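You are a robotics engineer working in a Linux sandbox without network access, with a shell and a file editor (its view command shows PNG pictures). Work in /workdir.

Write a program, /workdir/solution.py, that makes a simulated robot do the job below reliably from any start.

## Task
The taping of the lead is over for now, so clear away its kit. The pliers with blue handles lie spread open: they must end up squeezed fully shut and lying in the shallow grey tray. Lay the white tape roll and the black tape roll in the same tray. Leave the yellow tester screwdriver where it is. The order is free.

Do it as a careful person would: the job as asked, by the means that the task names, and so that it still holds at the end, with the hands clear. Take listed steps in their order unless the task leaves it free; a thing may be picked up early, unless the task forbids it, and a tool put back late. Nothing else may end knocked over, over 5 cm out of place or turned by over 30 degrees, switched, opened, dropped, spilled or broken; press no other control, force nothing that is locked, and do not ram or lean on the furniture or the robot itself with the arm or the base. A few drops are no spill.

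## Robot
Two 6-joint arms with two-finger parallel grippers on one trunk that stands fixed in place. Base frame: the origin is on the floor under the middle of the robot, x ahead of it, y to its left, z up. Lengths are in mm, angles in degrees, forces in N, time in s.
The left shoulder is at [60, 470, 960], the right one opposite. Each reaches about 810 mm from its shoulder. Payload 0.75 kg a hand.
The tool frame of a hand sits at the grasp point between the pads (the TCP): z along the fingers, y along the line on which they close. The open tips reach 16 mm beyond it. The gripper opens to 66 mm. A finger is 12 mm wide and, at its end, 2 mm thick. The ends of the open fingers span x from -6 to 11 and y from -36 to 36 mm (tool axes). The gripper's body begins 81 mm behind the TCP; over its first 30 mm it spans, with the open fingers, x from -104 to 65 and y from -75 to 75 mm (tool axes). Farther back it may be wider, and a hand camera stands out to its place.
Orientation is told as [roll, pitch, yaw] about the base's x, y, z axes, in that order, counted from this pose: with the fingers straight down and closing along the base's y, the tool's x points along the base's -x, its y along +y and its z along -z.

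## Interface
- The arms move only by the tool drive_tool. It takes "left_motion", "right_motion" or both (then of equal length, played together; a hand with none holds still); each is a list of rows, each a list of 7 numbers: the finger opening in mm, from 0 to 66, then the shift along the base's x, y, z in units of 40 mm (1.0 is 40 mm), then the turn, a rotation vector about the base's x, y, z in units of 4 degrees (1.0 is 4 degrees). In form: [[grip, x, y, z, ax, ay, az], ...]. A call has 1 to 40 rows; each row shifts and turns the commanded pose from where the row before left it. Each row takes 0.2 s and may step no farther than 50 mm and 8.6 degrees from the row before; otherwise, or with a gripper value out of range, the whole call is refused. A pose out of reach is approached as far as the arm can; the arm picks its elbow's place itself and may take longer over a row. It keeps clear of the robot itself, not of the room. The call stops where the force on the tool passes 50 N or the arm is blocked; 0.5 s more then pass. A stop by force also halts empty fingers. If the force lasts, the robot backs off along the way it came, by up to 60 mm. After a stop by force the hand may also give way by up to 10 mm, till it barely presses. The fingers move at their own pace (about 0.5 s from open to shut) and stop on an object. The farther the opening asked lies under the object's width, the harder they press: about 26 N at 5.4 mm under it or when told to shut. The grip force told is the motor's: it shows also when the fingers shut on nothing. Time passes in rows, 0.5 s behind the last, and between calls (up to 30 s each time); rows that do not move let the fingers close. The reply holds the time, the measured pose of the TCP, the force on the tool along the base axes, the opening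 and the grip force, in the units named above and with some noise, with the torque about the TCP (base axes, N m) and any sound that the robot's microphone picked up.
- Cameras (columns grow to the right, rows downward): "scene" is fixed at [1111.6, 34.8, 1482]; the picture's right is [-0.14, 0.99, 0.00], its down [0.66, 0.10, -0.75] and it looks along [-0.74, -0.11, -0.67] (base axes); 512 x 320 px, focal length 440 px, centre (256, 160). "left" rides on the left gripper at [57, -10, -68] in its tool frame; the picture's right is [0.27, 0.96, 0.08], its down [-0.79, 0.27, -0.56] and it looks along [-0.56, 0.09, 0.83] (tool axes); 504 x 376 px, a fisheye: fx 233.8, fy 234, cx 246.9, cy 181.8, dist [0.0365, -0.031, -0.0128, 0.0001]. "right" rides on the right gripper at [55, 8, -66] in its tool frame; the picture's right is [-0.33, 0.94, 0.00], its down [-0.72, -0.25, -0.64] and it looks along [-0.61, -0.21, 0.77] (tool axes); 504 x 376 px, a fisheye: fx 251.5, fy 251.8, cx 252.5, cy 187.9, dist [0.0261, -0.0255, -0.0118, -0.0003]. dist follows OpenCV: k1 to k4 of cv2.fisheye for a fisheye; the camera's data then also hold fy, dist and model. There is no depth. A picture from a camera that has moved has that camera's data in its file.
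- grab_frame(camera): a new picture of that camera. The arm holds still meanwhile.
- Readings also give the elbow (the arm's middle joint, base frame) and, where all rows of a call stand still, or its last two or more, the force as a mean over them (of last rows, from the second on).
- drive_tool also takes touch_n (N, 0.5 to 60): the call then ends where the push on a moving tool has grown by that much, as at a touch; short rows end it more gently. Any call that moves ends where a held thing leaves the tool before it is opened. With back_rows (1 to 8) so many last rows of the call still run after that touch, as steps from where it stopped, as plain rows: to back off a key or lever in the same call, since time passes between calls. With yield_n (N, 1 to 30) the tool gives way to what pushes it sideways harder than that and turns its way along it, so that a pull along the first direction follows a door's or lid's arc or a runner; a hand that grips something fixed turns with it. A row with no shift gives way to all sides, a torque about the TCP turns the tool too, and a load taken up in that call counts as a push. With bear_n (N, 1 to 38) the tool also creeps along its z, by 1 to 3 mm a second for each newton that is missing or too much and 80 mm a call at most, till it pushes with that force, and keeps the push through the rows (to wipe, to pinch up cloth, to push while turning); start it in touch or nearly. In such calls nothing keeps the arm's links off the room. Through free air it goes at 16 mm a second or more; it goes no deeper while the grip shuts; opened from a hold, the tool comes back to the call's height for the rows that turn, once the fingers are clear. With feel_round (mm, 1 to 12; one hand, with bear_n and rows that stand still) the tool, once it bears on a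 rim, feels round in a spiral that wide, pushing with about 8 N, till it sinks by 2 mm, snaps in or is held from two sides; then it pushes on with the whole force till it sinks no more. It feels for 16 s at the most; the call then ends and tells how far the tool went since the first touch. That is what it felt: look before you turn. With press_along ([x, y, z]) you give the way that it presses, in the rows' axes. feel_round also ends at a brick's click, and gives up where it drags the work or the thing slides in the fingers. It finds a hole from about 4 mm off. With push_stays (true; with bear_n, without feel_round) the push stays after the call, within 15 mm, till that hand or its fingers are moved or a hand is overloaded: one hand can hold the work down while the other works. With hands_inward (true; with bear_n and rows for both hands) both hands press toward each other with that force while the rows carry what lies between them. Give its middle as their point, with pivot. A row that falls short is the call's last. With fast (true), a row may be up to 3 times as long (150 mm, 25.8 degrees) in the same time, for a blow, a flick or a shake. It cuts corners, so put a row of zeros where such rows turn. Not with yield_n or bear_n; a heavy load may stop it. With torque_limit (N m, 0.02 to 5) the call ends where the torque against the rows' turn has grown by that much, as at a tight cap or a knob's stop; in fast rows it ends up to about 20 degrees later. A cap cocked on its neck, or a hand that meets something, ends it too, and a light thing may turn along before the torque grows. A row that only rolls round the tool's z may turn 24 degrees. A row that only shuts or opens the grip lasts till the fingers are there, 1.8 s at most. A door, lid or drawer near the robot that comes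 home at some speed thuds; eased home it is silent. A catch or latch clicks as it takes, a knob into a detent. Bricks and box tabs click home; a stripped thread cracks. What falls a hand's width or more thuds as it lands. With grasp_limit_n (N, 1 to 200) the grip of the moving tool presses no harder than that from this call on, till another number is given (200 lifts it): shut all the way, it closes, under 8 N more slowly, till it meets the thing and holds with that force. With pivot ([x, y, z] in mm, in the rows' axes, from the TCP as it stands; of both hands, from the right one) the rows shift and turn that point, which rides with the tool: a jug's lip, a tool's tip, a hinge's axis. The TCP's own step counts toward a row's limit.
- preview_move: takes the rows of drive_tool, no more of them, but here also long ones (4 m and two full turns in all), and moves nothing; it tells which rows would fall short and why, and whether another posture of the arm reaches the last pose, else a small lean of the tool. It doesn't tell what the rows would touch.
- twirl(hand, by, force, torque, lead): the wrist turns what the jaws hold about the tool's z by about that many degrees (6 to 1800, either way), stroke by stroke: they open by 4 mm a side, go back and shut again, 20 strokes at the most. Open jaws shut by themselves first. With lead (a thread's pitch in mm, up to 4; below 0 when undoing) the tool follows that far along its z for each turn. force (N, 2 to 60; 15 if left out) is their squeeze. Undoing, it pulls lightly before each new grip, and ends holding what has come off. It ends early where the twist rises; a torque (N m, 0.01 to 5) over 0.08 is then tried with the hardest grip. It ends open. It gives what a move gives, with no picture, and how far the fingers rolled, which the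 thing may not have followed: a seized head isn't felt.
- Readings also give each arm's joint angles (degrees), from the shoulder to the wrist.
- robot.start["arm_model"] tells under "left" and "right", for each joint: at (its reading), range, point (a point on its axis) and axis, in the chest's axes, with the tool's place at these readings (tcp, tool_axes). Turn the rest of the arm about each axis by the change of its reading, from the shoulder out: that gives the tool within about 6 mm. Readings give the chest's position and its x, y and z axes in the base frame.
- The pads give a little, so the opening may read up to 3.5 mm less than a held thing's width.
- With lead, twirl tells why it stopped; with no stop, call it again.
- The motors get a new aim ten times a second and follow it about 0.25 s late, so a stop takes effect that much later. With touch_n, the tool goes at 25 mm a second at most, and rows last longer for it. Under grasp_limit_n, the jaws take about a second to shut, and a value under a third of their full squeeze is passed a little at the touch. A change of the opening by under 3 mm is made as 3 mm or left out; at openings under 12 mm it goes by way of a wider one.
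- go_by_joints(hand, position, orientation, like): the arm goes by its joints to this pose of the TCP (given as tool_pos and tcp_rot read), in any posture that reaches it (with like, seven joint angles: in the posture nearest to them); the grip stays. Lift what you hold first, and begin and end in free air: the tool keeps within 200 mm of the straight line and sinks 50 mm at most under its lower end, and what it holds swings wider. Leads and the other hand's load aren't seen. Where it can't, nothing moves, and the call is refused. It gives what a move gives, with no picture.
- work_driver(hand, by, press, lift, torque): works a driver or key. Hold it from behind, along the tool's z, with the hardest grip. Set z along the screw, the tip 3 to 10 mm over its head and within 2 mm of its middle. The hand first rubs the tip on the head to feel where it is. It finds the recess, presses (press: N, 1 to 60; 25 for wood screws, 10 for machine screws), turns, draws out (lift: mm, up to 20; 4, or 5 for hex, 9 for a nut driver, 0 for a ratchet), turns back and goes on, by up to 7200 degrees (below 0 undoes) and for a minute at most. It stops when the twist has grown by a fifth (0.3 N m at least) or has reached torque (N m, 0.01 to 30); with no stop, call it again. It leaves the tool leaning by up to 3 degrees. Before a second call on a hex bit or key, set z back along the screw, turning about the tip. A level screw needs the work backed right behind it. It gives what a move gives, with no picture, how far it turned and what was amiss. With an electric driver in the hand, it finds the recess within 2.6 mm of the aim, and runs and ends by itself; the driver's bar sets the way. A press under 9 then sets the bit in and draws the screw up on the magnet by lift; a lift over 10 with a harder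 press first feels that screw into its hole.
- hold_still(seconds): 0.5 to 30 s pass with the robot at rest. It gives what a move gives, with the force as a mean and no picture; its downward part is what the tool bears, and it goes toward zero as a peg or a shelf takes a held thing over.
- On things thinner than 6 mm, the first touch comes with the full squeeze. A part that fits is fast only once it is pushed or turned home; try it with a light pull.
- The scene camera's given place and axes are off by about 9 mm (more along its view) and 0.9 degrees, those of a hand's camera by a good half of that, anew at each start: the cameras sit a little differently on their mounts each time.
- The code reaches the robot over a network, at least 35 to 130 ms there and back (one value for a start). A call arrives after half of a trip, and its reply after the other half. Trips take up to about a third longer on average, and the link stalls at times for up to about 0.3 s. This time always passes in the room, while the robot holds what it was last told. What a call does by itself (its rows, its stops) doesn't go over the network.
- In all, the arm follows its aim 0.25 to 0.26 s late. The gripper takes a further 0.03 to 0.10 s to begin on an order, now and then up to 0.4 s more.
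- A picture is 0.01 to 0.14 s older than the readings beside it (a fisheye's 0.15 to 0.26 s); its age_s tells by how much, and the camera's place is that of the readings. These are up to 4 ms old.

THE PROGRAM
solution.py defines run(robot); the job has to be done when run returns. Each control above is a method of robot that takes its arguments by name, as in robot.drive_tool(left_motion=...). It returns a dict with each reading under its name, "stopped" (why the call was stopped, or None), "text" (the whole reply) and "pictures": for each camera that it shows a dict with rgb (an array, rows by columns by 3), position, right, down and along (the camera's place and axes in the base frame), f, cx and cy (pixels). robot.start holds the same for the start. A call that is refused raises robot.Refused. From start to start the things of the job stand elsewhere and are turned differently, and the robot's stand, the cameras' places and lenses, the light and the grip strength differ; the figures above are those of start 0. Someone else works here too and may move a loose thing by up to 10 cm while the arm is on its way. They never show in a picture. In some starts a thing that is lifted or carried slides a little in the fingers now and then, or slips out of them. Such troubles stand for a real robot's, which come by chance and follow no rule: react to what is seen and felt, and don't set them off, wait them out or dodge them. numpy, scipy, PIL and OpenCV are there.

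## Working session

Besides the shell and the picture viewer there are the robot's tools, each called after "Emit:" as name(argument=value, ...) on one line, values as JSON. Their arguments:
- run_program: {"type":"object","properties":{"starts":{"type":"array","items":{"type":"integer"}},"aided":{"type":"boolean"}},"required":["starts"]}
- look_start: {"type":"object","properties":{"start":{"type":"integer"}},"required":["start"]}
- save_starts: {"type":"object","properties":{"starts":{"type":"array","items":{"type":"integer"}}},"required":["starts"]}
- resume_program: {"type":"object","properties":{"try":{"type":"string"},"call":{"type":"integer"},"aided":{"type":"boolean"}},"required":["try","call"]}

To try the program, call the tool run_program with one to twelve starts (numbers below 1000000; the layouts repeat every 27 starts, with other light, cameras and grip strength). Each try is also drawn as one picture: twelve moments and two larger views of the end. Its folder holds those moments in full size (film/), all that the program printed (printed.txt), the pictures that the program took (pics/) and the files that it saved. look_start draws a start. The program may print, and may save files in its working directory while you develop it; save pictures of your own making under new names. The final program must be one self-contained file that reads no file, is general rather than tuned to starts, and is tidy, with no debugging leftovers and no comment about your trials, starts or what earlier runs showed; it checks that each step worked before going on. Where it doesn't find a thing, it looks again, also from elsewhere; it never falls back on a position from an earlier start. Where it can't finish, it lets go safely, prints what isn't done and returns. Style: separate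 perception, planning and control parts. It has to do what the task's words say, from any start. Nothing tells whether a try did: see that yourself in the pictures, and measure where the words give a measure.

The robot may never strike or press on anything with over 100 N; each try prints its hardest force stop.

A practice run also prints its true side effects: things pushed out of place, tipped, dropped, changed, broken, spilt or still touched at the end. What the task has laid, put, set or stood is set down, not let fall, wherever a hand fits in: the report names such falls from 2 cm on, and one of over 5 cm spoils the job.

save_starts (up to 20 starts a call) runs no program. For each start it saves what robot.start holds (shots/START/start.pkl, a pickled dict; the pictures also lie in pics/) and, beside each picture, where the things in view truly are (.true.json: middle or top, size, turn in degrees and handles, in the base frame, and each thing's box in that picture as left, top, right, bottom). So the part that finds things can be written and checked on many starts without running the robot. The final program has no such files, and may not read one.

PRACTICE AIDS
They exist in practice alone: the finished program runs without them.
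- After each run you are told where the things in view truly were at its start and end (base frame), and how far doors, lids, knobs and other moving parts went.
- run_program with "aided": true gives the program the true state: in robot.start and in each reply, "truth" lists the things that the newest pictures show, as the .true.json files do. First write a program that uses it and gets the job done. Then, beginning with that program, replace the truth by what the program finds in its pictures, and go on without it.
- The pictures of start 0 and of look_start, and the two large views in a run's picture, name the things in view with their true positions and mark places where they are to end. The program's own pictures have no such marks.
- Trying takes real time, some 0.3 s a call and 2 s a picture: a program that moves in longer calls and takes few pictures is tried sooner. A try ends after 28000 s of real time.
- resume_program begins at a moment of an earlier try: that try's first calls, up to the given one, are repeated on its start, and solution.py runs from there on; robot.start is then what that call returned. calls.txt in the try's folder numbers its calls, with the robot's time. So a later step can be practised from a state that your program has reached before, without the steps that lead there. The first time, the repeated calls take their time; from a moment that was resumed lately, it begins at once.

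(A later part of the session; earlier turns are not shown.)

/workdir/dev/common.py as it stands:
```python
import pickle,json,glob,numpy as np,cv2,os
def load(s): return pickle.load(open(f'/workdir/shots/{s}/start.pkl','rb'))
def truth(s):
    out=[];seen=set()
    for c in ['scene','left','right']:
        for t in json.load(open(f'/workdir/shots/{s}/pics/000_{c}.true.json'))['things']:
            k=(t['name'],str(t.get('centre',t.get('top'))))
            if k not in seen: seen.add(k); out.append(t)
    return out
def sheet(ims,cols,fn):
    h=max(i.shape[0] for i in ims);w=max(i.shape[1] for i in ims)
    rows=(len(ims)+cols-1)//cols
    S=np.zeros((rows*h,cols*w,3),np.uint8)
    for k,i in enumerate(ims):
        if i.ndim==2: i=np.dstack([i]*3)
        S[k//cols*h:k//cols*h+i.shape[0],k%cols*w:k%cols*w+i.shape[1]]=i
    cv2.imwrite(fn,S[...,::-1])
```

View /workdir/out/sc0.png

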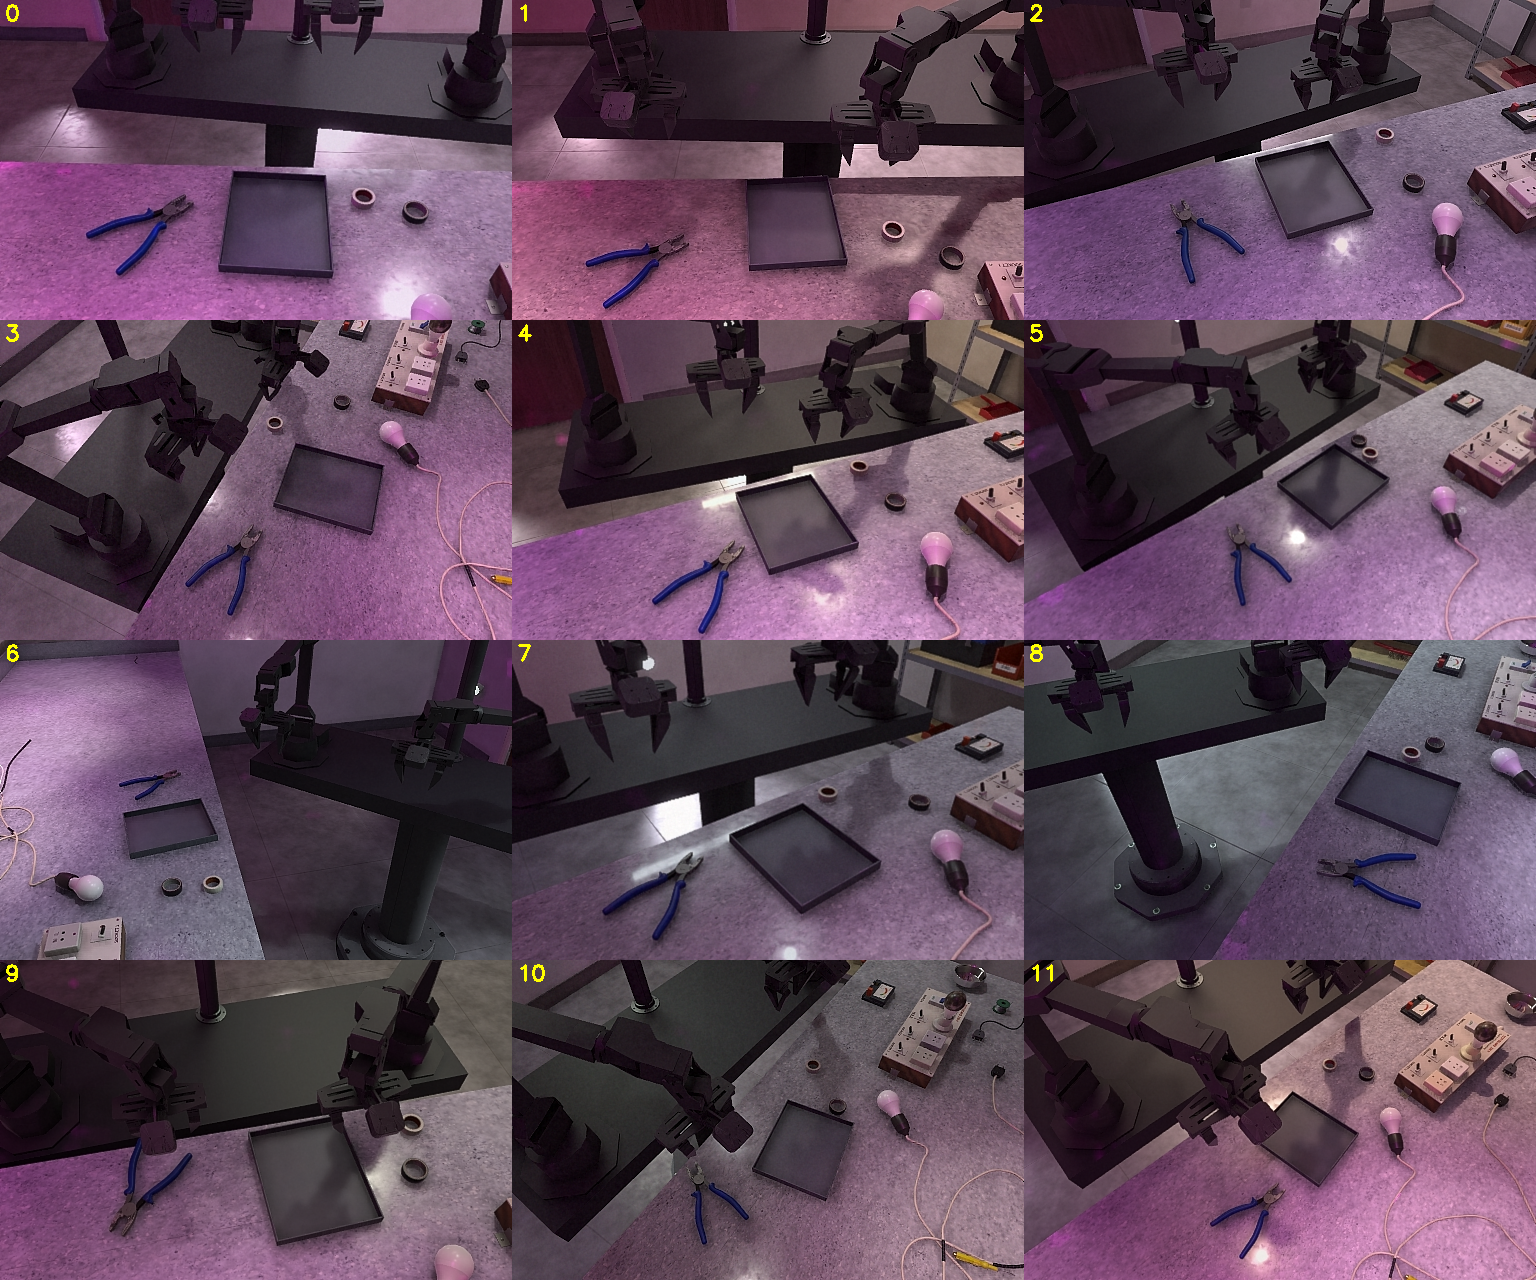

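View /workdir/out/sc1.png

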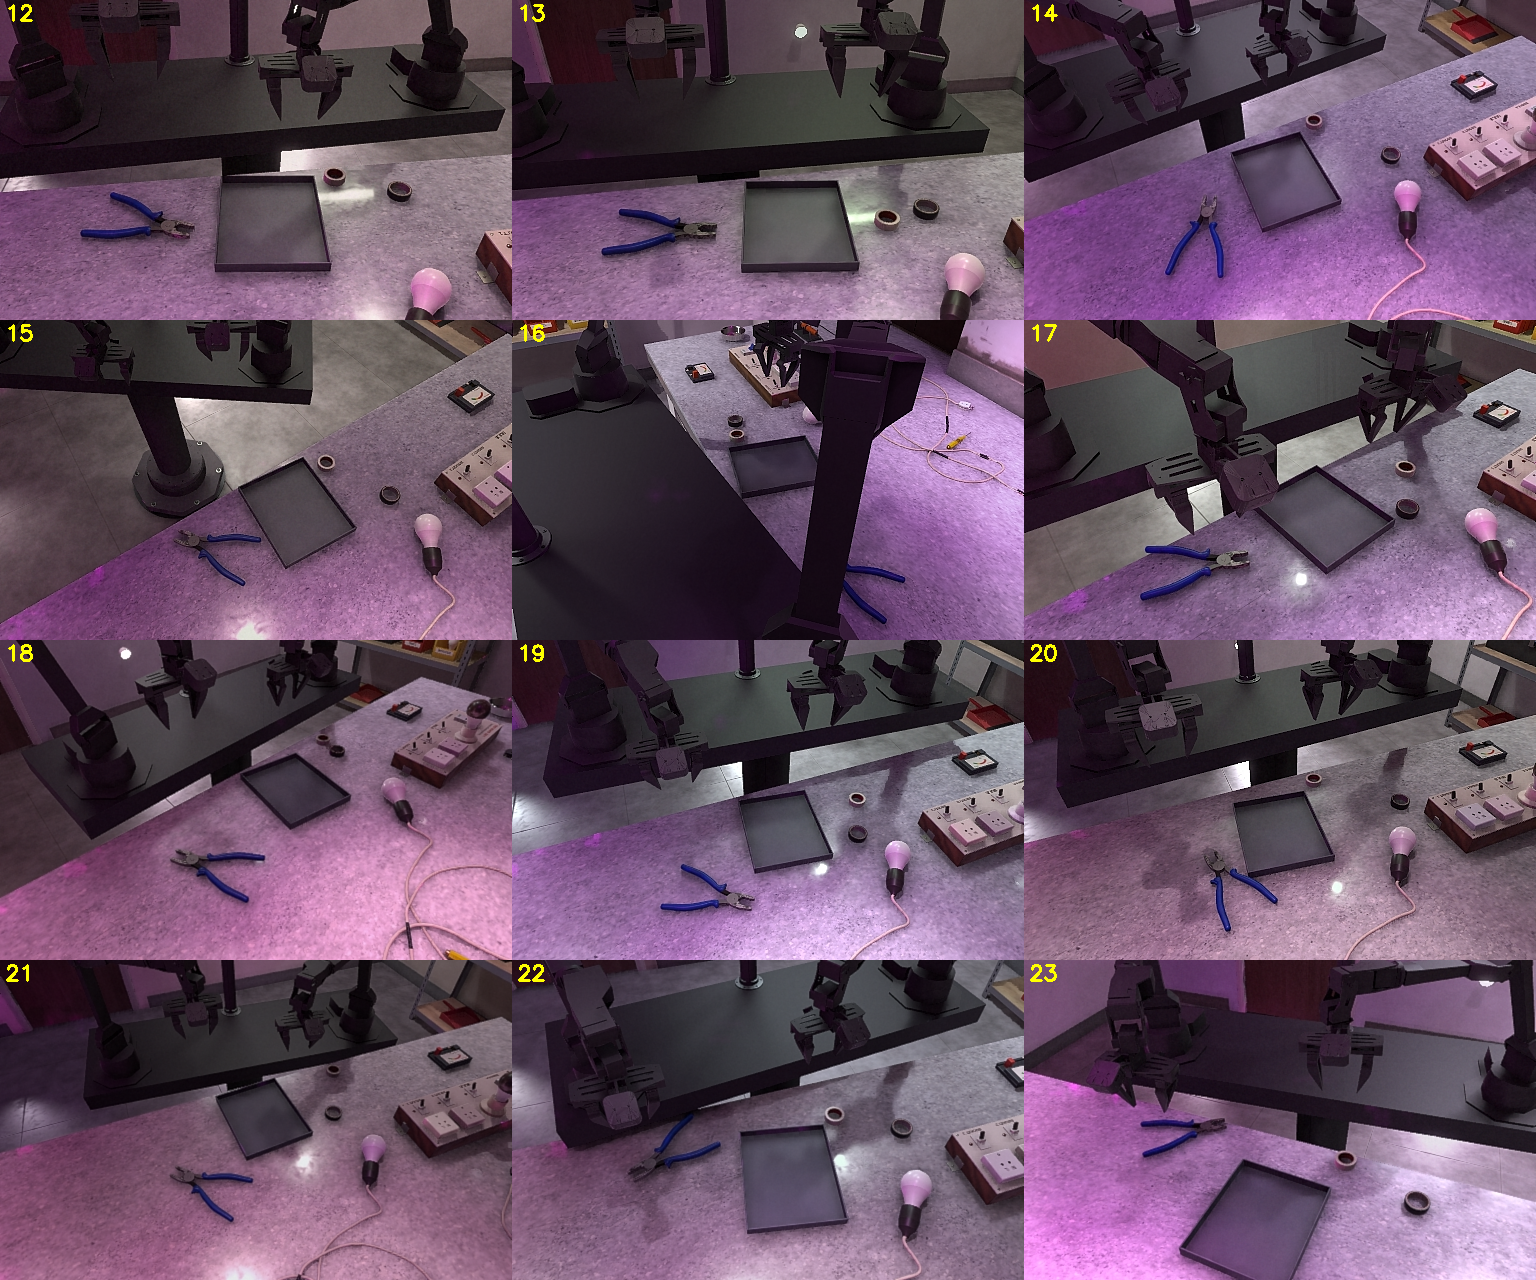

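View /workdir/out/sc2.png

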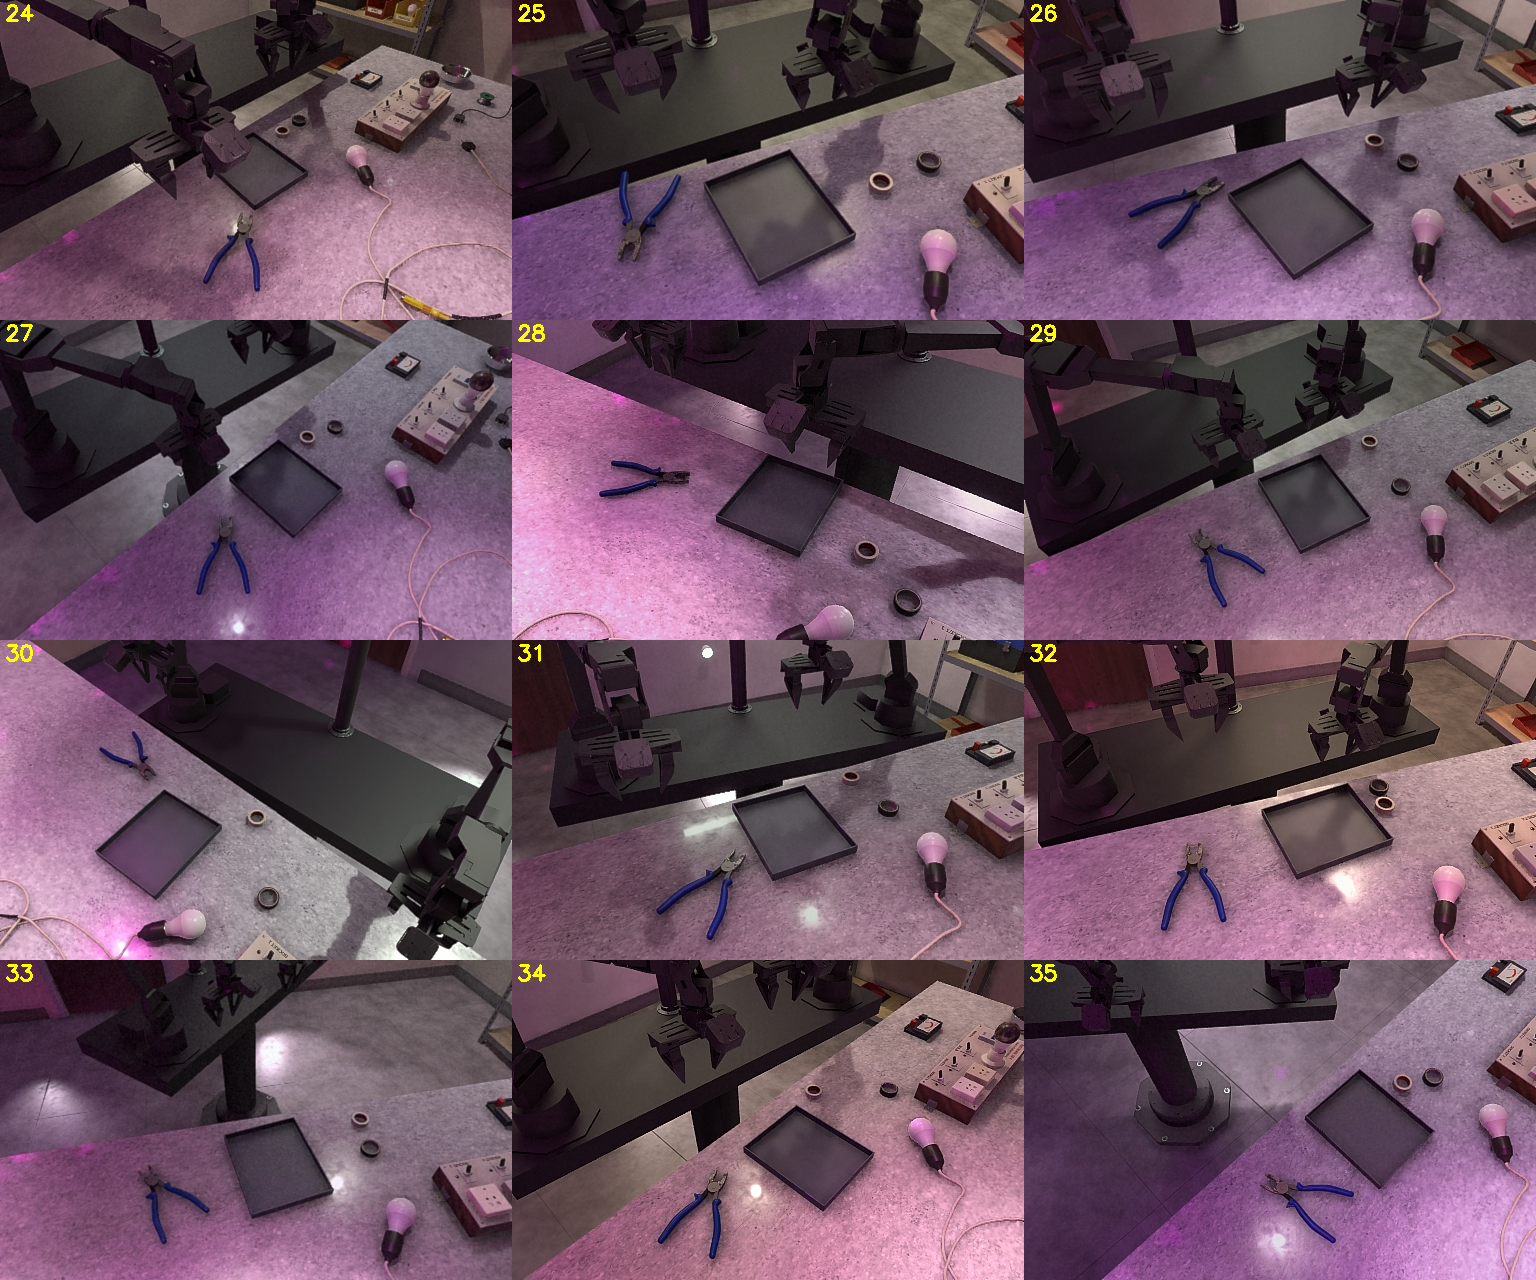

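```bash
cd /workdir/dev; python3 -c "
from common import *
ims=[]
for s in [1,3,6,8,9,22]:
  for c in ['right','left']:
    im=load(s)['pictures'][c]['rgb'].copy(); cv2.putText(im,str(s)+c,(5,20),0,.7,(255,255,0),2); ims.append(im)
sheet(ims,4,f'../out/h.png')
np.set_printoptions(precision=2,suppress=True,linewidth=200)
from scipy.spatial.transform import Rotation as R
for s in range(0,40):
  d=load(s); p=d['pictures']['scene']
  o=[]
  for h in ['left','right']:
    Rt=R.from_euler('xyz',d[h+'_tcp_rot'],degrees=True).as_matrix()@np.diag([-1,1,-1.])
    q=d['pictures'][h]
    o+= [np.round(d[h+'_tool_pos']).astype(int),np.round(Rt.T@(q['position']-d[h+'_tool_pos'])).astype(int),Rt.T@q['along']]
  if s<16: print(s,p['position'].astype(int),int(p['f']),d['chest position'][2],*o, d['arm_model']['left']['point'][1])
"
```

```text
0 [1111   34 1482] 439 960.0 [ 276   91 1065] [ 57  -9 -68] [-0.56  0.09  0.83] [ 321 -149 1066] [ 55   8 -67] [-0.61 -0.21  0.77] [60.0, 470.0, 0.0]
1 [ 952  -90 1437] 439 959.9 [413  61 941] [ 53  -8 -68] [-0.52  0.19  0.83] [ 338 -329  930] [ 51  14 -64] [-0.6  -0.1   0.79] [60.0, 470.0, 0.0]
2 [ 950 -303 1492] 380 960.0 [339 102 984] [ 53  -7 -68] [-0.5   0.17  0.85] [ 314 -164 1070] [ 49   8 -69] [-0.62 -0.14  0.77] [60.0, 470.0, 0.0]
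3 [ 498 -689 1662] 346 960.2 [ 290  -20 1027] [ 45 -16 -64] [-0.51  0.16  0.84] [ 247 -375 1143] [ 44  18 -64] [-0.55 -0.1   0.83] [60.0, 470.0, 0.0]
4 [1018 -286 1464] 383 960.0 [352  37 988] [ 47 -19 -68] [-0.52  0.09  0.85] [ 306 -178 1067] [ 47  10 -67] [-0.59 -0.14  0.79] [60.0, 470.0, 0.0]
5 [ 784 -529 1539] 334 960.1 [ 273   98 1079] [ 51 -19 -68] [-0.57  0.15  0.81] [ 356 -220 1066] [ 49  14 -69] [-0.59 -0.12  0.8 ] [60.0, 470.0, 0.0]
6 [1351  162 1579] 439 960.0 [289 -13 977] [ 52 -16 -69] [-0.55  0.1   0.83] [ 370 -418 1013] [ 57  12 -69] [-0.64 -0.13  0.76] [60.0, 470.0, 0.0]
7 [1027 -408 1363] 439 960.0 [ 345   80 1033] [ 47  -9 -67] [-0.57  0.1   0.82] [ 370 -310 1023] [ 48  10 -65] [-0.52 -0.21  0.83] [60.0, 470.0, 0.0]
8 [1022  115 1464] 381 960.1 [ 339  468 1007] [ 55 -11 -70] [-0.54  0.21  0.81] [289  12 984] [ 56  14 -68] [-0.53 -0.17  0.83] [60.0, 470.0, 0.0]
9 [ 791 -103 1683] 439 960.0 [ 371  194 1024] [ 47 -18 -67] [-0.54  0.09  0.84] [ 321 -150 1024] [ 49   6 -67] [-0.53 -0.17  0.83] [60.0, 470.0, 0.0]
10 [ 641 -519 1545] 354 960.2 [ 288   35 1056] [ 46 -19 -69] [-0.62  0.15  0.77] [ 357 -318  990] [ 50  14 -69] [-0.5  -0.19  0.85] [60.0, 470.0, 0.0]
11 [ 707 -446 1573] 343 960.0 [ 289   27 1041] [ 49 -12 -66] [-0.6   0.16  0.78] [ 425 -308 1033] [ 47   9 -64] [-0.54 -0.16  0.82] [60.0, 470.0, 0.0]
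12 [ 991 -178 1371] 439 960.1 [353  29 981] [ 45 -18 -66] [-0.55  0.2   0.81] [ 339 -245 1074] [ 50  10 -65] [-0.54 -0.2   0.82] [60.0, 470.0, 0.0]
13 [ 991  -32 1329] 439 960.0 [ 356  221 1035] [ 52 -17 -69] [-0.52  0.2   0.83] [ 338 -108 1042] [ 48  14 -68] [-0.54 -0.12  0.83] [60.0, 470.0, 0.0]
14 [ 982 -303 1537] 355 960.0 [347  71 976] [ 47  -7 -64] [-0.58  0.11  0.81] [ 392 -243 1030] [ 48  13 -65] [-0.55 -0.15  0.82] [60.0, 470.0, 0.0]
15 [ 982  497 1580] 352 960.0 [ 295  367 1038] [ 46 -14 -64] [-0.6  0.1  0.8] [284  53 930] [ 52  16 -68] [-0.53 -0.16  0.84] [60.0, 470.0, 0.0]
```

View /workdir/out/h.png

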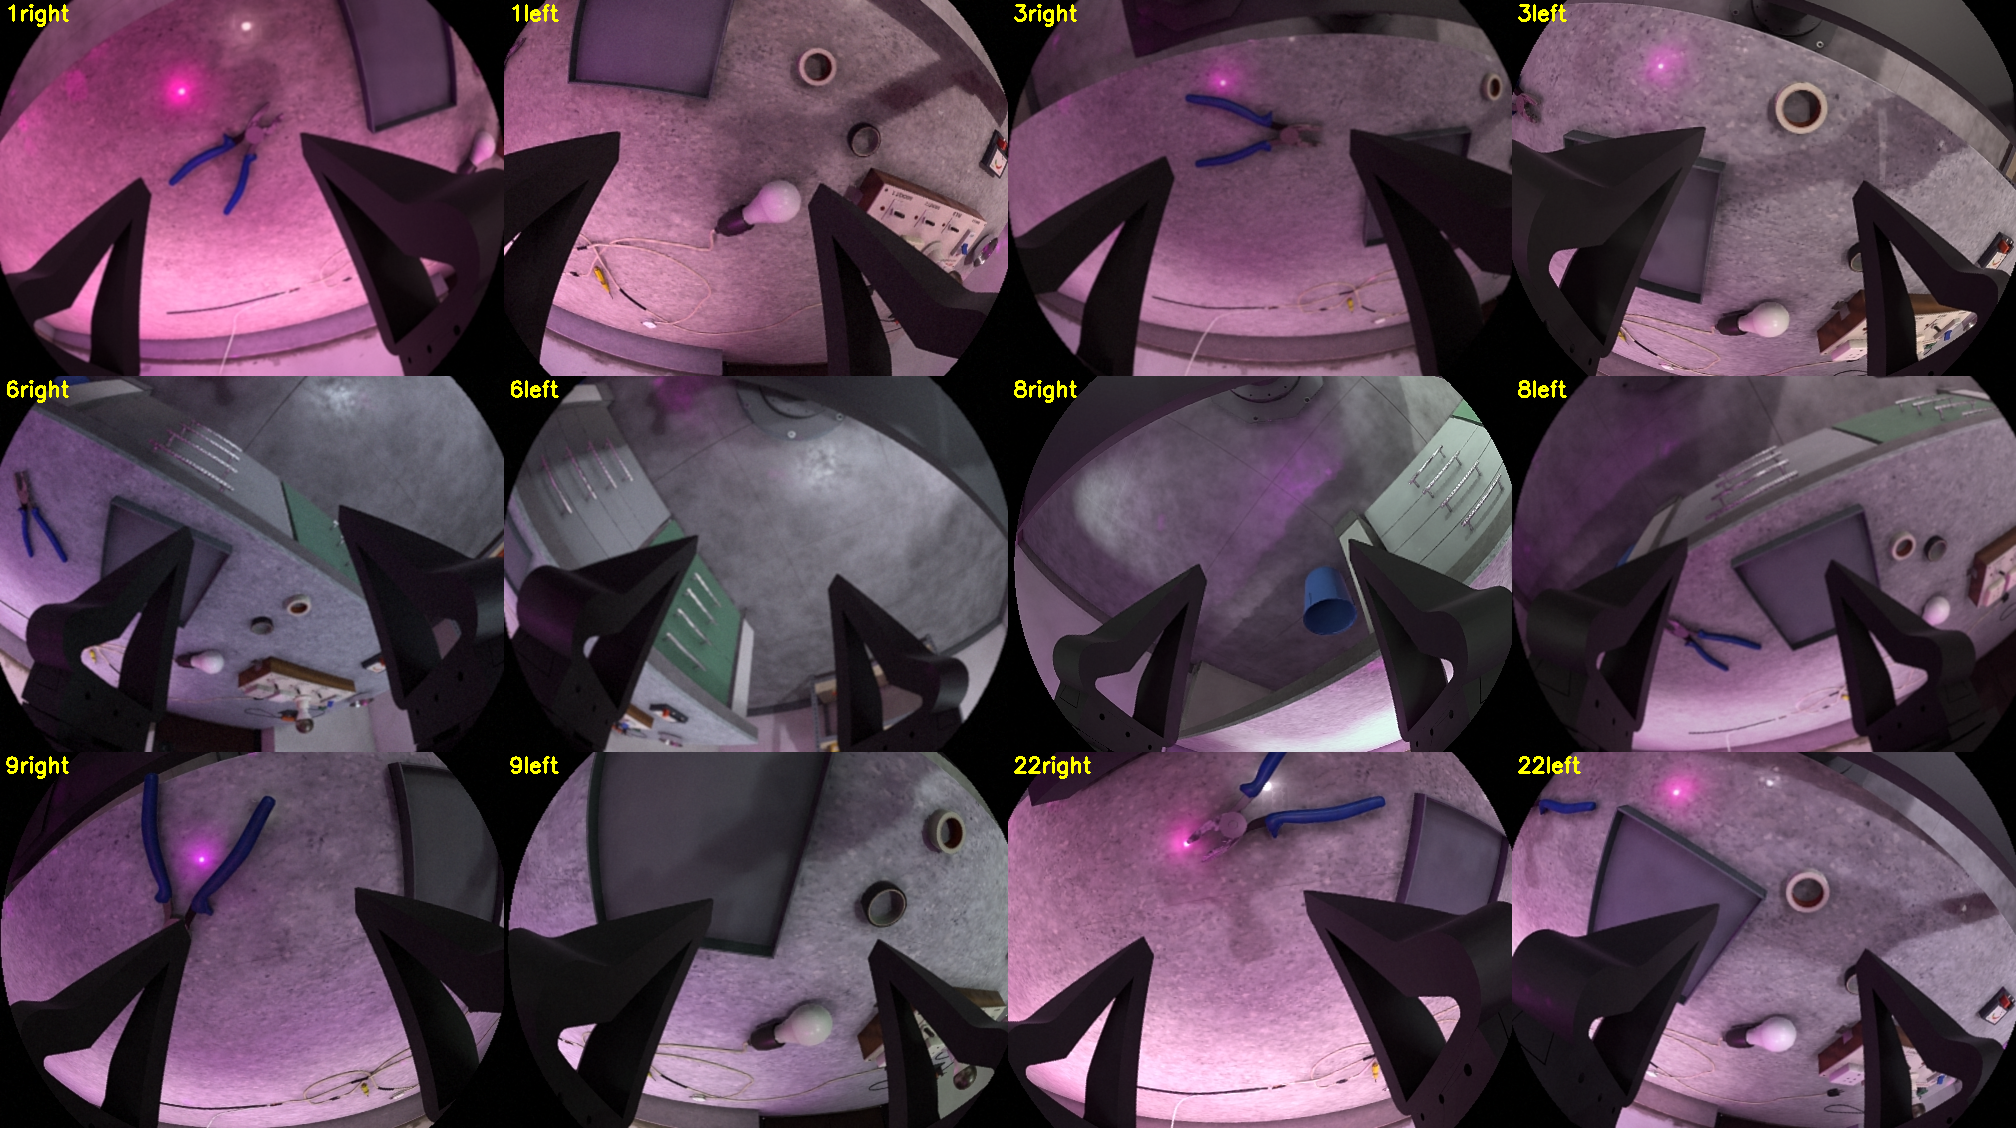

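```bash
cd /workdir; cat > dev/probe_lib.py <<'E'
import numpy as np, pickle, time
from scipy.spatial.transform import Rotation as Rot
D0=np.diag([-1.,1,-1])
def Rz(a): return Rot.from_euler('z',a,degrees=True).as_matrix()
def Ry(a): return Rot.from_euler('y',a,degrees=True).as_matrix()
def ori(yaw,tilt=0): return Rz(yaw)@Ry(-tilt)@D0
LOG=[]
class A:
    def __init__(s,robot,h):
        s.r=robot;s.h=h;s.upd(robot.start);s.cp=s.p.copy();s.cR=s.R.copy();s.g=66
    def upd(s,d):
        s.d=d;s.p=np.array(d[s.h+'_tool_pos']);s.R=Rot.from_euler('xyz',d[s.h+'_tcp_rot'],degrees=True).as_matrix()@D0
    def go(s,p=None,R=None,g=None,step=30,tag='',hold=0,**k):
        p=s.cp if p is None else np.array(p,float);R=s.cR if R is None else R
        if g is not None:s.g=g
        rv=Rot.from_matrix(R@s.cR.T).as_rotvec(degrees=True);dp=p-s.cp
        n=int(max(1,np.ceil(np.linalg.norm(dp)/step),np.ceil(np.linalg.norm(rv)/8)))
        rows=[[s.g,*(dp/n/40),*(rv/n/4)]]*n+[[s.g,0,0,0,0,0,0]]*hold
        rows=[[float(x) for x in r] for r in rows]
        d=s.r.drive_tool(**{s.h+'_motion':rows},**k);s.upd(d);s.cp=p;s.cR=R
        h=s.h
        print(tag,'t',d['t'],'cmd',p.round(1),'err',(s.p-p).round(1),'rot',Rot.from_matrix(s.R@R.T).as_rotvec(degrees=True).round(1),'F',d[h+'_wrist_force'],'w',d[h+'_width'],d[h+'_grasp_force'],d['stopped'],list(d.get('pictures',{})))
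        return d
    def pic(s,c=None,tag=''):
        d=s.r.grab_frame(camera=c or s.h);LOG.append((tag,c or s.h,d,s.d));return d
def save(): pickle.dump(LOG,open('log.pkl','wb'))
def find(d,name): return [t for t in d['truth'] if t['name']==name and 'top' not in t]
E
cat dev/probe_lib.py > solution.py; cat >> solution.py <<'E'
def run(robot):
    S=robot.start
    H=find(S,'pliers handle')[0];P=find(S,'combination pliers')[0]
    z0=P['foot_top_z'][0];piv=np.array(H['pivot']);yaw=P['yaw']+12.5
    u=np.array([np.cos(np.radians(yaw)),np.sin(np.radians(yaw)),0])
    a=A(robot,'right')
    g=piv+u*45;g[2]=z0
    up=np.array([0,0,1.])
    d=a.go(g+up*200,ori(yaw)); print(d['text']); print(d.keys())
    d=a.pic(tag='200'); print(d['text']); print(d.keys())
    a.go(tag='zero');a.go(tag='zero');a.go(tag='zero',hold=3)
    print(robot.preview_move(right_motion=[[66,5,0,-4,0,0,0],[66,5,0,0,0,0,0]]))
    print(robot.preview_move(right_motion=[[66,-10,0,-4,0,0,0]]))
    print(robot.preview_move(right_motion=[[66,0,0,-4,0,0,0]]))
    for h in (150,100,70,50):
        a.go(g+up*h,hold=1);a.pic(tag=str(h))
    a.pic('scene')
    a.go(g+up*100)
    a.go(g+up*100+u*90,hold=1);a.pic(tag='over')
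    q=np.array([400,-400,z0])
    a.go(q+up*100,ori(180-30),hold=1);a.pic(tag='t100');a.pic('scene')
    a.go(q+up*100,ori(90),hold=1);a.pic(tag='t100');a.pic('scene')
    a.go(q+up*100,ori(0),hold=1);a.pic(tag='t100')
    a.go(q+up*50,hold=1);a.pic(tag='t50')
    for h in range(46,-3,-3):
        a.go(q+up*h,hold=2,tag='touch')
    a.pic(tag='touch')
    for h in range(4,40,3):
        a.go(q+up*h,hold=2,tag='untouch')
    a.go(q+up*60)
    d=a.go(q-up*10,step=4,touch_n=8,tag='touch_n');print(d['text'])
    a.go(tag='zero')
    a.go(a.cp+up*50,tag='up')
    save()
E
```

```text
(no output)
```

Emit:
run_program(starts=[0], aided=true)

```text
start 0: the program ran to its end; ended at 62 s after 64 calls; force stops 0; side effects: none; picture: runs/003_start0/film.png
truly, at the start (base frame, mm): pliers handle middle [602.0, -244.0, 791.0], turned to 25.0 degrees (shut 0.0, open 32.0); combination pliers middle [565.0, -278.0, 791.0], turned -51.0 degrees; bench tray top [527.0, 1.0, 787.0], turned -86.0 degrees; insulating tape roll middle [440.0, 181.0, 792.0], turned 19.0 degrees; insulating tape roll middle [465.0, 289.0, 792.0], turned -108.0 degrees; bench tray middle [527.0, 1.0, 795.0], turned -86.0 degrees
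truly, at the end (base frame, mm): pliers handle middle [602.0, -244.0, 791.0], turned to 25.0 degrees (shut 0.0, open 32.0); combination pliers middle [565.0, -278.0, 791.0], turned -51.0 degrees; bench tray top [527.0, 1.0, 787.0], turned -86.0 degrees; insulating tape roll middle [440.0, 181.0, 792.0], turned 19.0 degrees; insulating tape roll middle [465.0, 289.0, 792.0], turned -108.0 degrees; bench tray middle [527.0, 1.0, 795.0], turned -86.0 degrees
truly, parts that move: pliers handle turns from 0 (shut) to 32 (open) degrees: 25 at the start, 25 to 25 on the way, 25 at the end; top parts chest drawer slides from 0 (shut) to 487 (open) mm: 0 at the start, 0 to 0 on the way, 0 at the end; second parts chest drawer slides from 0 (shut) to 487 (open) mm: 0 at the start, 0 to 0 on the way, 0 at the end
  -1.1   -0.  -161.3] F [0.3, 0.7, 2.1] w 66.1 0.1 None []
untouch t 50.0 cmd [ 400. -400.  802.] err [60.5 27.3 -0.6] rot [-2.300e+00 -1.000e-01 -1.614e+02] F [2.2, 0.7, -1.2] w 66.1 0.0 None []
untouch t 51.3 cmd [ 400. -400.  805.] err [59.3 27.3 -3.6] rot [  -2.7   -0.2 -161.5] F [8.3, 1.1, -3.9] w 66.1 0.0 None []
untouch t 52.5 cmd [ 400. -400.  808.] err [57.4 26.6 -6.2] rot [  -3.6   -0.2 -161.5] F [3.8, 1.1, -5.6] w 66.1 0.1 None []
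untouch t 53.7 cmd [ 400. -400.  811.] err [55.6 26.3 -9.3] rot [  -4.3   -0.3 -161.5] F [2.6, 0.4, -8.6] w 66.1 0.0 None []
untouch t 55.0 cmd [ 400. -400.  814.] err [ 54.7  26.1 -11. ] rot [  -4.7   -0.3 -161.4] F [2.6, 0.6, -8.9] w 66.1 0.0 None []
untouch t 56.2 cmd [ 400. -400.  817.] err [ 53.6  25.9 -11.9] rot [  -5.    -0.2 -161.4] F [-3.7, -0.9, -9.5] w 66.1 0.1 None []
untouch t 57.4 cmd [ 400. -400.  820.] err [ 53.3  25.8 -11.7] rot [  -5.2   -0.3 -161.3] F [-3.0, -1.4, -9.5] w 66.1 0.1 None []
 t 58.2 cmd [ 400. -400.  843.] err [ 54.7  26.  -12.5] rot [  -5.    -0.2 -161.3] F [-3.4, -0.1, -9.5] w 66.1 0.1 None []
touch_n t 60.0 cmd [ 400. -400.  773.] err [59.8 27.2 57.3] rot [  -2.9   -0.2 -161.4] F [-1.9, 0.1, -1.3] w 66.1 0.1 stopped in row 5 (right hand): the force on the tool changed by as much as was asked; the commanded pose now lies on the row's line, as far along as the tool got []
t: 60.0
left_tool_pos: [276.2, 91.2, 1064.9]
left_tcp_rot: [0.7, 0.3, 0.1]
left_wrist_force: [-0.5, 1.7, -2.9]
left_moment: [-0.41, -0.09, -0.01]
left_width: 66.1
left_grasp_force: 0.1
left_joint angles: [60.3, 16.2, 0.0, 67.5, 0.0, 97.2, 60.3]
left_elbow: [130.0, 347.9, 1231.9]
right_tool_pos: [459.8, -372.8, 830.3]
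right_tcp_rot: [-0.2, -2.0, -161.4]
right_wrist_force: [-1.9, 0.1, -1.3]
right_moment: [0.15, -0.29, -0.03]
right_width: 66.1
right_grasp_force: 0.1
right_joint angles: [13.7, 24.3, 0.0, 102.3, 0.1, 55.3, 175.0]
right_elbow: [233.0, -428.2, 1209.3]
right joints allow a turn about the tool's z of: [0.0, -350.0]
chest position: [0.1, -0.0, 960.0]
chest axes: [[1.0, 0.0, 0.0], [0.0, 1.0, 0.0], [0.0, 0.0, 1.0]]
stopped in row 5 (right hand): the force on the tool changed by as much as was asked; the commanded pose now lies on the row's line, as far along as the tool got
zero t 60.8 cmd [ 400. -400.  773.] err [60.5 27.3 57. ] rot [  -2.6   -0.3 -161.8] F [8.5, 1.1, 1.1] w 66.1 0.2 None []
up t 61.9 cmd [ 400. -400.  823.] err [55.5 26.1 43.5] rot [  -4.7   -0.5 -161.7] F [-2.6, -0.6, -9.3] w 66.1 0.1 None []
```

```bash
cd /workdir; ls runs runs/003_start0; cut -c1-420 runs/003_start0/printed.txt | grep -v '^left_\|^chest' | head -60; head -5 runs/003_start0/calls.txt | cut -c1-200
```

```text
runs:
003_start0

runs/003_start0:
calls.txt
film
film.png
log.pkl
pics
printed.txt
solution.py
 t 2.6 cmd [ 571.2 -255.   983. ] err [-2.8 -0.8  0.1] rot [-0.4  0.2  0.4] F [-29.5, -13.1, -9.4] w 66.1 0.1 None []
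t: 2.6
right_tool_pos: [568.4, -255.8, 983.1]
right_tcp_rot: [-0.4, -0.1, -38.1]
right_wrist_force: [-29.5, -13.1, -9.4]
right_moment: [0.12, -0.1, 0.01]
right_width: 66.1
right_grasp_force: 0.1
right_joint angles: [22.9, 46.6, 0.0, 31.8, -0.3, 101.9, 60.9]
right_elbow: [299.2, -369.1, 1123.0]
right joints allow a turn about the tool's z of: [110.0, -230.0]
dict_keys(['stopped', 'text', 't', 'left_tool_pos', 'left_tcp_rot', 'left_wrist_force', 'left_moment', 'left_width', 'left_grasp_force', 'left_joint angles', 'left_elbow', 'right_tool_pos', 'right_tcp_rot', 'right_wrist_force', 'right_moment', 'right_width', 'right_grasp_force', 'right_joint angles', 'right_elbow', "right joints allow a turn about the tool's z of", 'chest position', 'chest axes', 'truth', 'pictures']
taken
dict_keys(['stopped', 'text', 'taken', 'truth', 'pictures'])
zero t 3.6 cmd [ 571.2 -255.   983. ] err [-1.2 -0.7  1.3] rot [-0.3 -0.   0.4] F [-33.0, -13.4, -10.5] w 66.1 0.0 None []
zero t 4.4 cmd [ 571.2 -255.   983. ] err [-1.2 -0.7  1.3] rot [-0.3 -0.   0.4] F [-31.8, -13.0, -10.2] w 66.1 0.1 None []
zero t 5.8 cmd [ 571.2 -255.   983. ] err [-1.2 -0.7  1.3] rot [-0.3 -0.   0.4] F [-31.8, -13.4, -9.5] w 66.1 0.1 None []
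{'stopped': None, 'text': 'right hand would fall short: row 1, 2 (row 1: the arm is stretched; short by 234.0 mm and 0.0 degrees; no clear posture reaches the last pose from here)', 'right hand would fall short': 'row 1, 2 (row 1: the arm is stretched; short by 234.0 mm and 0.0 degrees; no clear posture reaches the last pose from here)', 'truth': [{'name': 'pliers handle', 'centre': [602.0, -244.0, 791.0], 'moves': '
{'stopped': None, 'text': "right hand would fall short: row 1 (row 1: the arm would meet the robot's body; short by 40.0 mm and 0.0 degrees; no clear posture reaches the last pose from here)", 'right hand would fall short': "row 1 (row 1: the arm would meet the robot's body; short by 40.0 mm and 0.0 degrees; no clear posture reaches the last pose from here)", 'truth': [{'name': 'pliers handle', 'centre': [602.0, -244
{'stopped': None, 'text': 'every row is in reach', 'every row is in reach': '', 'truth': [{'name': 'pliers handle', 'centre': [602.0, -244.0, 791.0], 'moves': 'turns', 'axis': [0.0, 0.0, 1.0], 'pivot': [536.0, -227.0, 791.0], 'now': 25.0, 'shut_open': [0.0, 32.0]}, {'name': 'combination pliers', 'centre': [565.0, -278.0, 791.0], 'size': [224.0, 49.0, 16.0], 'yaw': -51.0, 'tilt': 0, 'foot_top_z': [783.0, 799.0]}, {'na
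 t 7.5 cmd [ 571.2 -255.   933. ] err [ -3.   -1.8 -18.3] rot [-1.1  1.9  0.1] F [33.4, 14.1, 2.2] w 66.1 0.0 None []
 t 8.8 cmd [ 571.2 -255.   883. ] err [-2.2 -1.7 -9.8] rot [-0.7  0.9  0.1] F [21.3, 9.4, 1.9] w 66.1 0.0 None []
 t 10.1 cmd [ 571.2 -255.   853. ] err [-1.7 -1.7  1.1] rot [-0.3 -0.   0.1] F [10.1, 5.5, 4.3] w 66.1 0.1 None []
 t 11.2 cmd [ 571.2 -255.   833. ] err [-0.4 -1.1  6.9] rot [-0.2 -0.5  0.1] F [6.7, 2.2, 7.1] w 66.1 0.1 None []
 t 12.5 cmd [ 571.2 -255.   883. ] err [ -5.9  -3.2 -22.3] rot [-1.2  2.1  0.1] F [-5.9, -2.5, -7.6] w 66.1 0.0 None []
 t 13.8 cmd [ 641.7 -311.   883. ] err [-13.1   5.9  -0.5] rot [-0.2  0.1  0.1] F [-20.0, -4.9, 0.1] w 66.1 0.1 None []
 t 17.8 cmd [ 400. -400.  883.] err [59.9 30.8 -7.4] rot [-0.4  2.9 49.9] F [17.7, 5.4, -2.3] w 66.1 0.1 None []
 t 18.9 cmd [ 400. -400.  883.] err [59.8 29.4 -7.6] rot [  1.5   2.9 109.3] F [13.6, 4.5, -5.2] w 66.1 0.1 None []
 t 20.0 cmd [ 400. -400.  883.] err [60.2 27.6 -7.7] rot [  -4.    -0.4 -161.5] F [15.1, 4.5, -4.0] w 66.1 0.1 None []
 t 21.4 cmd [ 400. -400.  833.] err [62.7 28.1  9.2] rot [-1.300e+00 -1.000e-01 -1.616e+02] F [3.6, 1.9, 6.5] w 66.1 0.0 None []
touch t 22.7 cmd [ 400. -400.  829.] err [61.7 28.   7.7] rot [-1.300e+00 -1.000e-01 -1.616e+02] F [4.2, 1.7, 5.5] w 66.1 0.0 None []
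touch t 24.0 cmd [ 400. -400.  826.] err [62.1 28.1  8. ] rot [-1.300e+00 -1.000e-01 -1.615e+02] F [3.7, 2.0, 6.5] w 66.1 0.0 None []
touch t 25.2 cmd [ 400. -400.  823.] err [61.8 27.9  7.5] rot [-1.600e+00 -1.000e-01 -1.615e+02] F [-0.1, 0.8, 5.9] w 66.1 0.0 None []
touch t 26.4 cmd [ 400. -400.  820.] err [62.8 28.3  8. ] rot [-1.300e+00 -1.000e-01 -1.616e+02] F [3.5, 1.7, 5.4] w 66.1 0.0 None []
touch t 27.7 cmd [ 400. -400.  817.] err [62.9 28.2  7.9] rot [-1.300e+00 -1.000e-01 -1.616e+02] F [4.7, 1.9, 6.0] w 66.1 0.1 None []
touch t 28.9 cmd [ 400. -400.  814.] err [63.1 28.1  7.5] rot [-1.300e+00 -1.000e-01 -1.616e+02] F [4.3, 1.7, 6.1] w 66.1 0.1 None []
touch t 30.1 cmd [ 400. -400.  811.] err [63.1 28.2  7.3] rot [-1.300e+00 -1.000e-01 -1.615e+02] F [3.8, 1.1, 6.3] w 66.1 0.0 None []
touch t 31.4 cmd [ 400. -400.  808.] err [63.3 28.1  7.7] rot [-1.300e+00 -1.000e-01 -1.615e+02] F [4.8, 0.9, 6.8] w 66.1 0.1 None []
touch t 32.6 cmd [ 400. -400.  805.] err [63.1 28.   7.3] rot [-1.300e+00 -1.000e-01 -1.616e+02] F [4.8, 1.0, 5.6] w 66.1 0.0 None []
touch t 33.8 cmd [ 400. -400.  802.] err [63.3 28.2  7.5] rot [-1.300e+00 -1.000e-01 -1.616e+02] F [3.5, 1.0, 6.6] w 66.1 0.0 None []
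touch t 35.1 cmd [ 400. -400.  799.] err [63.3 28.2  7.3] rot [-1.300e+00 -1.000e-01 -1.616e+02] F [5.2, 0.8, 6.6] w 66.1 0.0 None []
touch t 36.3 cmd [ 400. -400.  796.] err [63.4 28.1  7.1] rot [-1.300e+00 -1.000e-01 -1.616e+02] F [5.0, 2.5, 5.2] w 66.1 0.1 None []
touch t 37.5 cmd [ 400. -400.  793.] err [63.2 28.2  8. ] rot [-1.300e+00 -1.000e-01 -1.616e+02] F [4.4, 0.5, 7.5] w 66.1 0.1 None []
touch t 38.8 cmd [ 400. -400.  790.] err [63.5 28.2 10.8] rot [  -1.2   -0.  -161.9] F [2.9, 0.6, 12.3] w 65.8 0.0 None []
touch t 40.0 cmd [ 400. -400.  787.] err [63.7 28.2 13.6] rot [  -1.    -0.  -162.1] F [0.5, 1.2, 15.7] w 65.8 0.0 None []
touch t 41.2 cmd [ 400. -400.  784.] err [64.3 28.1 16.3] rot [  -0.9    0.  -162.4] F [0.8, 1.0, 23.1] w 65.5 0.1 None []
touch t 42.4 cmd [ 400. -400.  781.] err [64.5 28.2 19.1] rot [-7.000e-01 -1.000e-01 -1.627e+02] F [-2.2, 0.5, 28.3] w 65.5 0.1 None []
untouch t 43.8 cmd [ 400. -400.  787.] err [64.5 28.2 13.3] rot [-7.000e-01 -1.000e-01 -1.628e+02] F [-3.7, 0.6, 20.9] w 65.5 0.1 None []
untouch t 45.1 cmd [ 400. -400.  790.] err [64.3 28.2 10.4] rot [  -0.7    0.  -162.8] F [-1.9, 0.7, 15.6] w 65.5 0.1 None []
untouch t 46.3 cmd [ 400. -400.  793.] err [64.  28.2  7.7] rot [  -0.9    0.  -162.3] F [2.0, 1.3, 10.2] w 65.8 0.1 None []
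untouch t 47.5 cmd [ 400. -400.  796.] err [63.7 27.9  4.9] rot [  -1.    -0.  -161.9] F [3.4, 0.7, 6.2] w 65.8 0.0 None []
untouch t 48.8 cmd [ 400. -400.  799.] err [63.3 27.9  2.1] rot [  -1.1   -0.  -161.3] F [0.3, 0.7, 2.1] w 66.1 0.1 None []
untouch t 50.0 cmd [ 400. -400.  802.] err [60.5 27.3 -0.6] rot [-2.300e+00 -1.000e-01 -1.614e+02] F [2.2, 0.7, -1.2] w 66.1 0.0 None []
untouch t 51.3 cmd [ 400. -400.  805.] err [59.3 27.3 -3.6] rot [  -2.7   -0.2 -161.5] F [8.3, 1.1, -3.9] w 66.1 0.0 None []
untouch t 52.5 cmd [ 400. -400.  808.] err [57.4 26.6 -6.2] rot [  -3.6   -0.2 -161.5] F [3.8, 1.1, -5.6] w 66.1 0.1 None []
untouch t 53.7 cmd [ 400. -400.  811.] err [55.6 26.3 -9.3] rot [  -4.3   -0.3 -161.5] F [2.6, 0.4, -8.6] w 66.1 0.0 None []
untouch t 55.0 cmd [ 400. -400.  814.] err [ 54.7  26.1 -11. ] rot [  -4.7   -0.3 -161.4] F [2.6, 0.6, -8.9] w 66.1 0.0 None []
untouch t 56.2 cmd [ 400. -400.  817.] err [ 53.6  25.9 -11.9] rot [  -5.    -0.2 -161.4] F [-3.7, -0.9, -9.5] w 66.1 0.1 None []
untouch t 57.4 cmd [ 400. -400.  820.] err [ 53.3  25.8 -11.7] rot [  -5.2   -0.3 -161.3] F [-3.0, -1.4, -9.5] w 66.1 0.1 None []
 t 58.2 cmd [ 400. -400.  843.] err [ 54.7  26.  -12.5] rot [  -5.    -0.2 -161.3] F [-3.4, -0.1, -9.5] w 66.1 0.1 None []
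1 2.6 s drive_tool
2 2.7 s grab_frame
3 3.6 s drive_tool
4 4.4 s drive_tool
5 5.8 s drive_tool
```

```bash
cd /workdir/dev; ls ../runs/003_start0/pics | head -8; python3 -c "
from common import *
L=pickle.load(open('../runs/003_start0/log.pkl','rb'))
print(L[0][2]['truth'][:2])
ims=[]
for tag,c,d,m in L:
    im=d['pictures'][c]['rgb'].copy(); cv2.putText(im,tag,(5,20),0,.7,(255,255,0),2); ims.append(im)
sheet(ims[:12],4,'../out/h.png')
"
```

```text
000_left.json
000_left.png
000_right.json
000_right.png
000_scene.json
000_scene.png
002_right.json
002_right.png
[{'name': 'pliers handle', 'centre': [602.0, -244.0, 791.0], 'moves': 'turns', 'axis': [0.0, 0.0, 1.0], 'pivot': [536.0, -227.0, 791.0], 'now': 25.0, 'shut_open': [0.0, 32.0]}, {'name': 'combination pliers', 'centre': [565.0, -278.0, 791.0], 'size': [224.0, 49.0, 16.0], 'yaw': -51.0, 'tilt': 0, 'foot_top_z': [783.0, 799.0]}]
```

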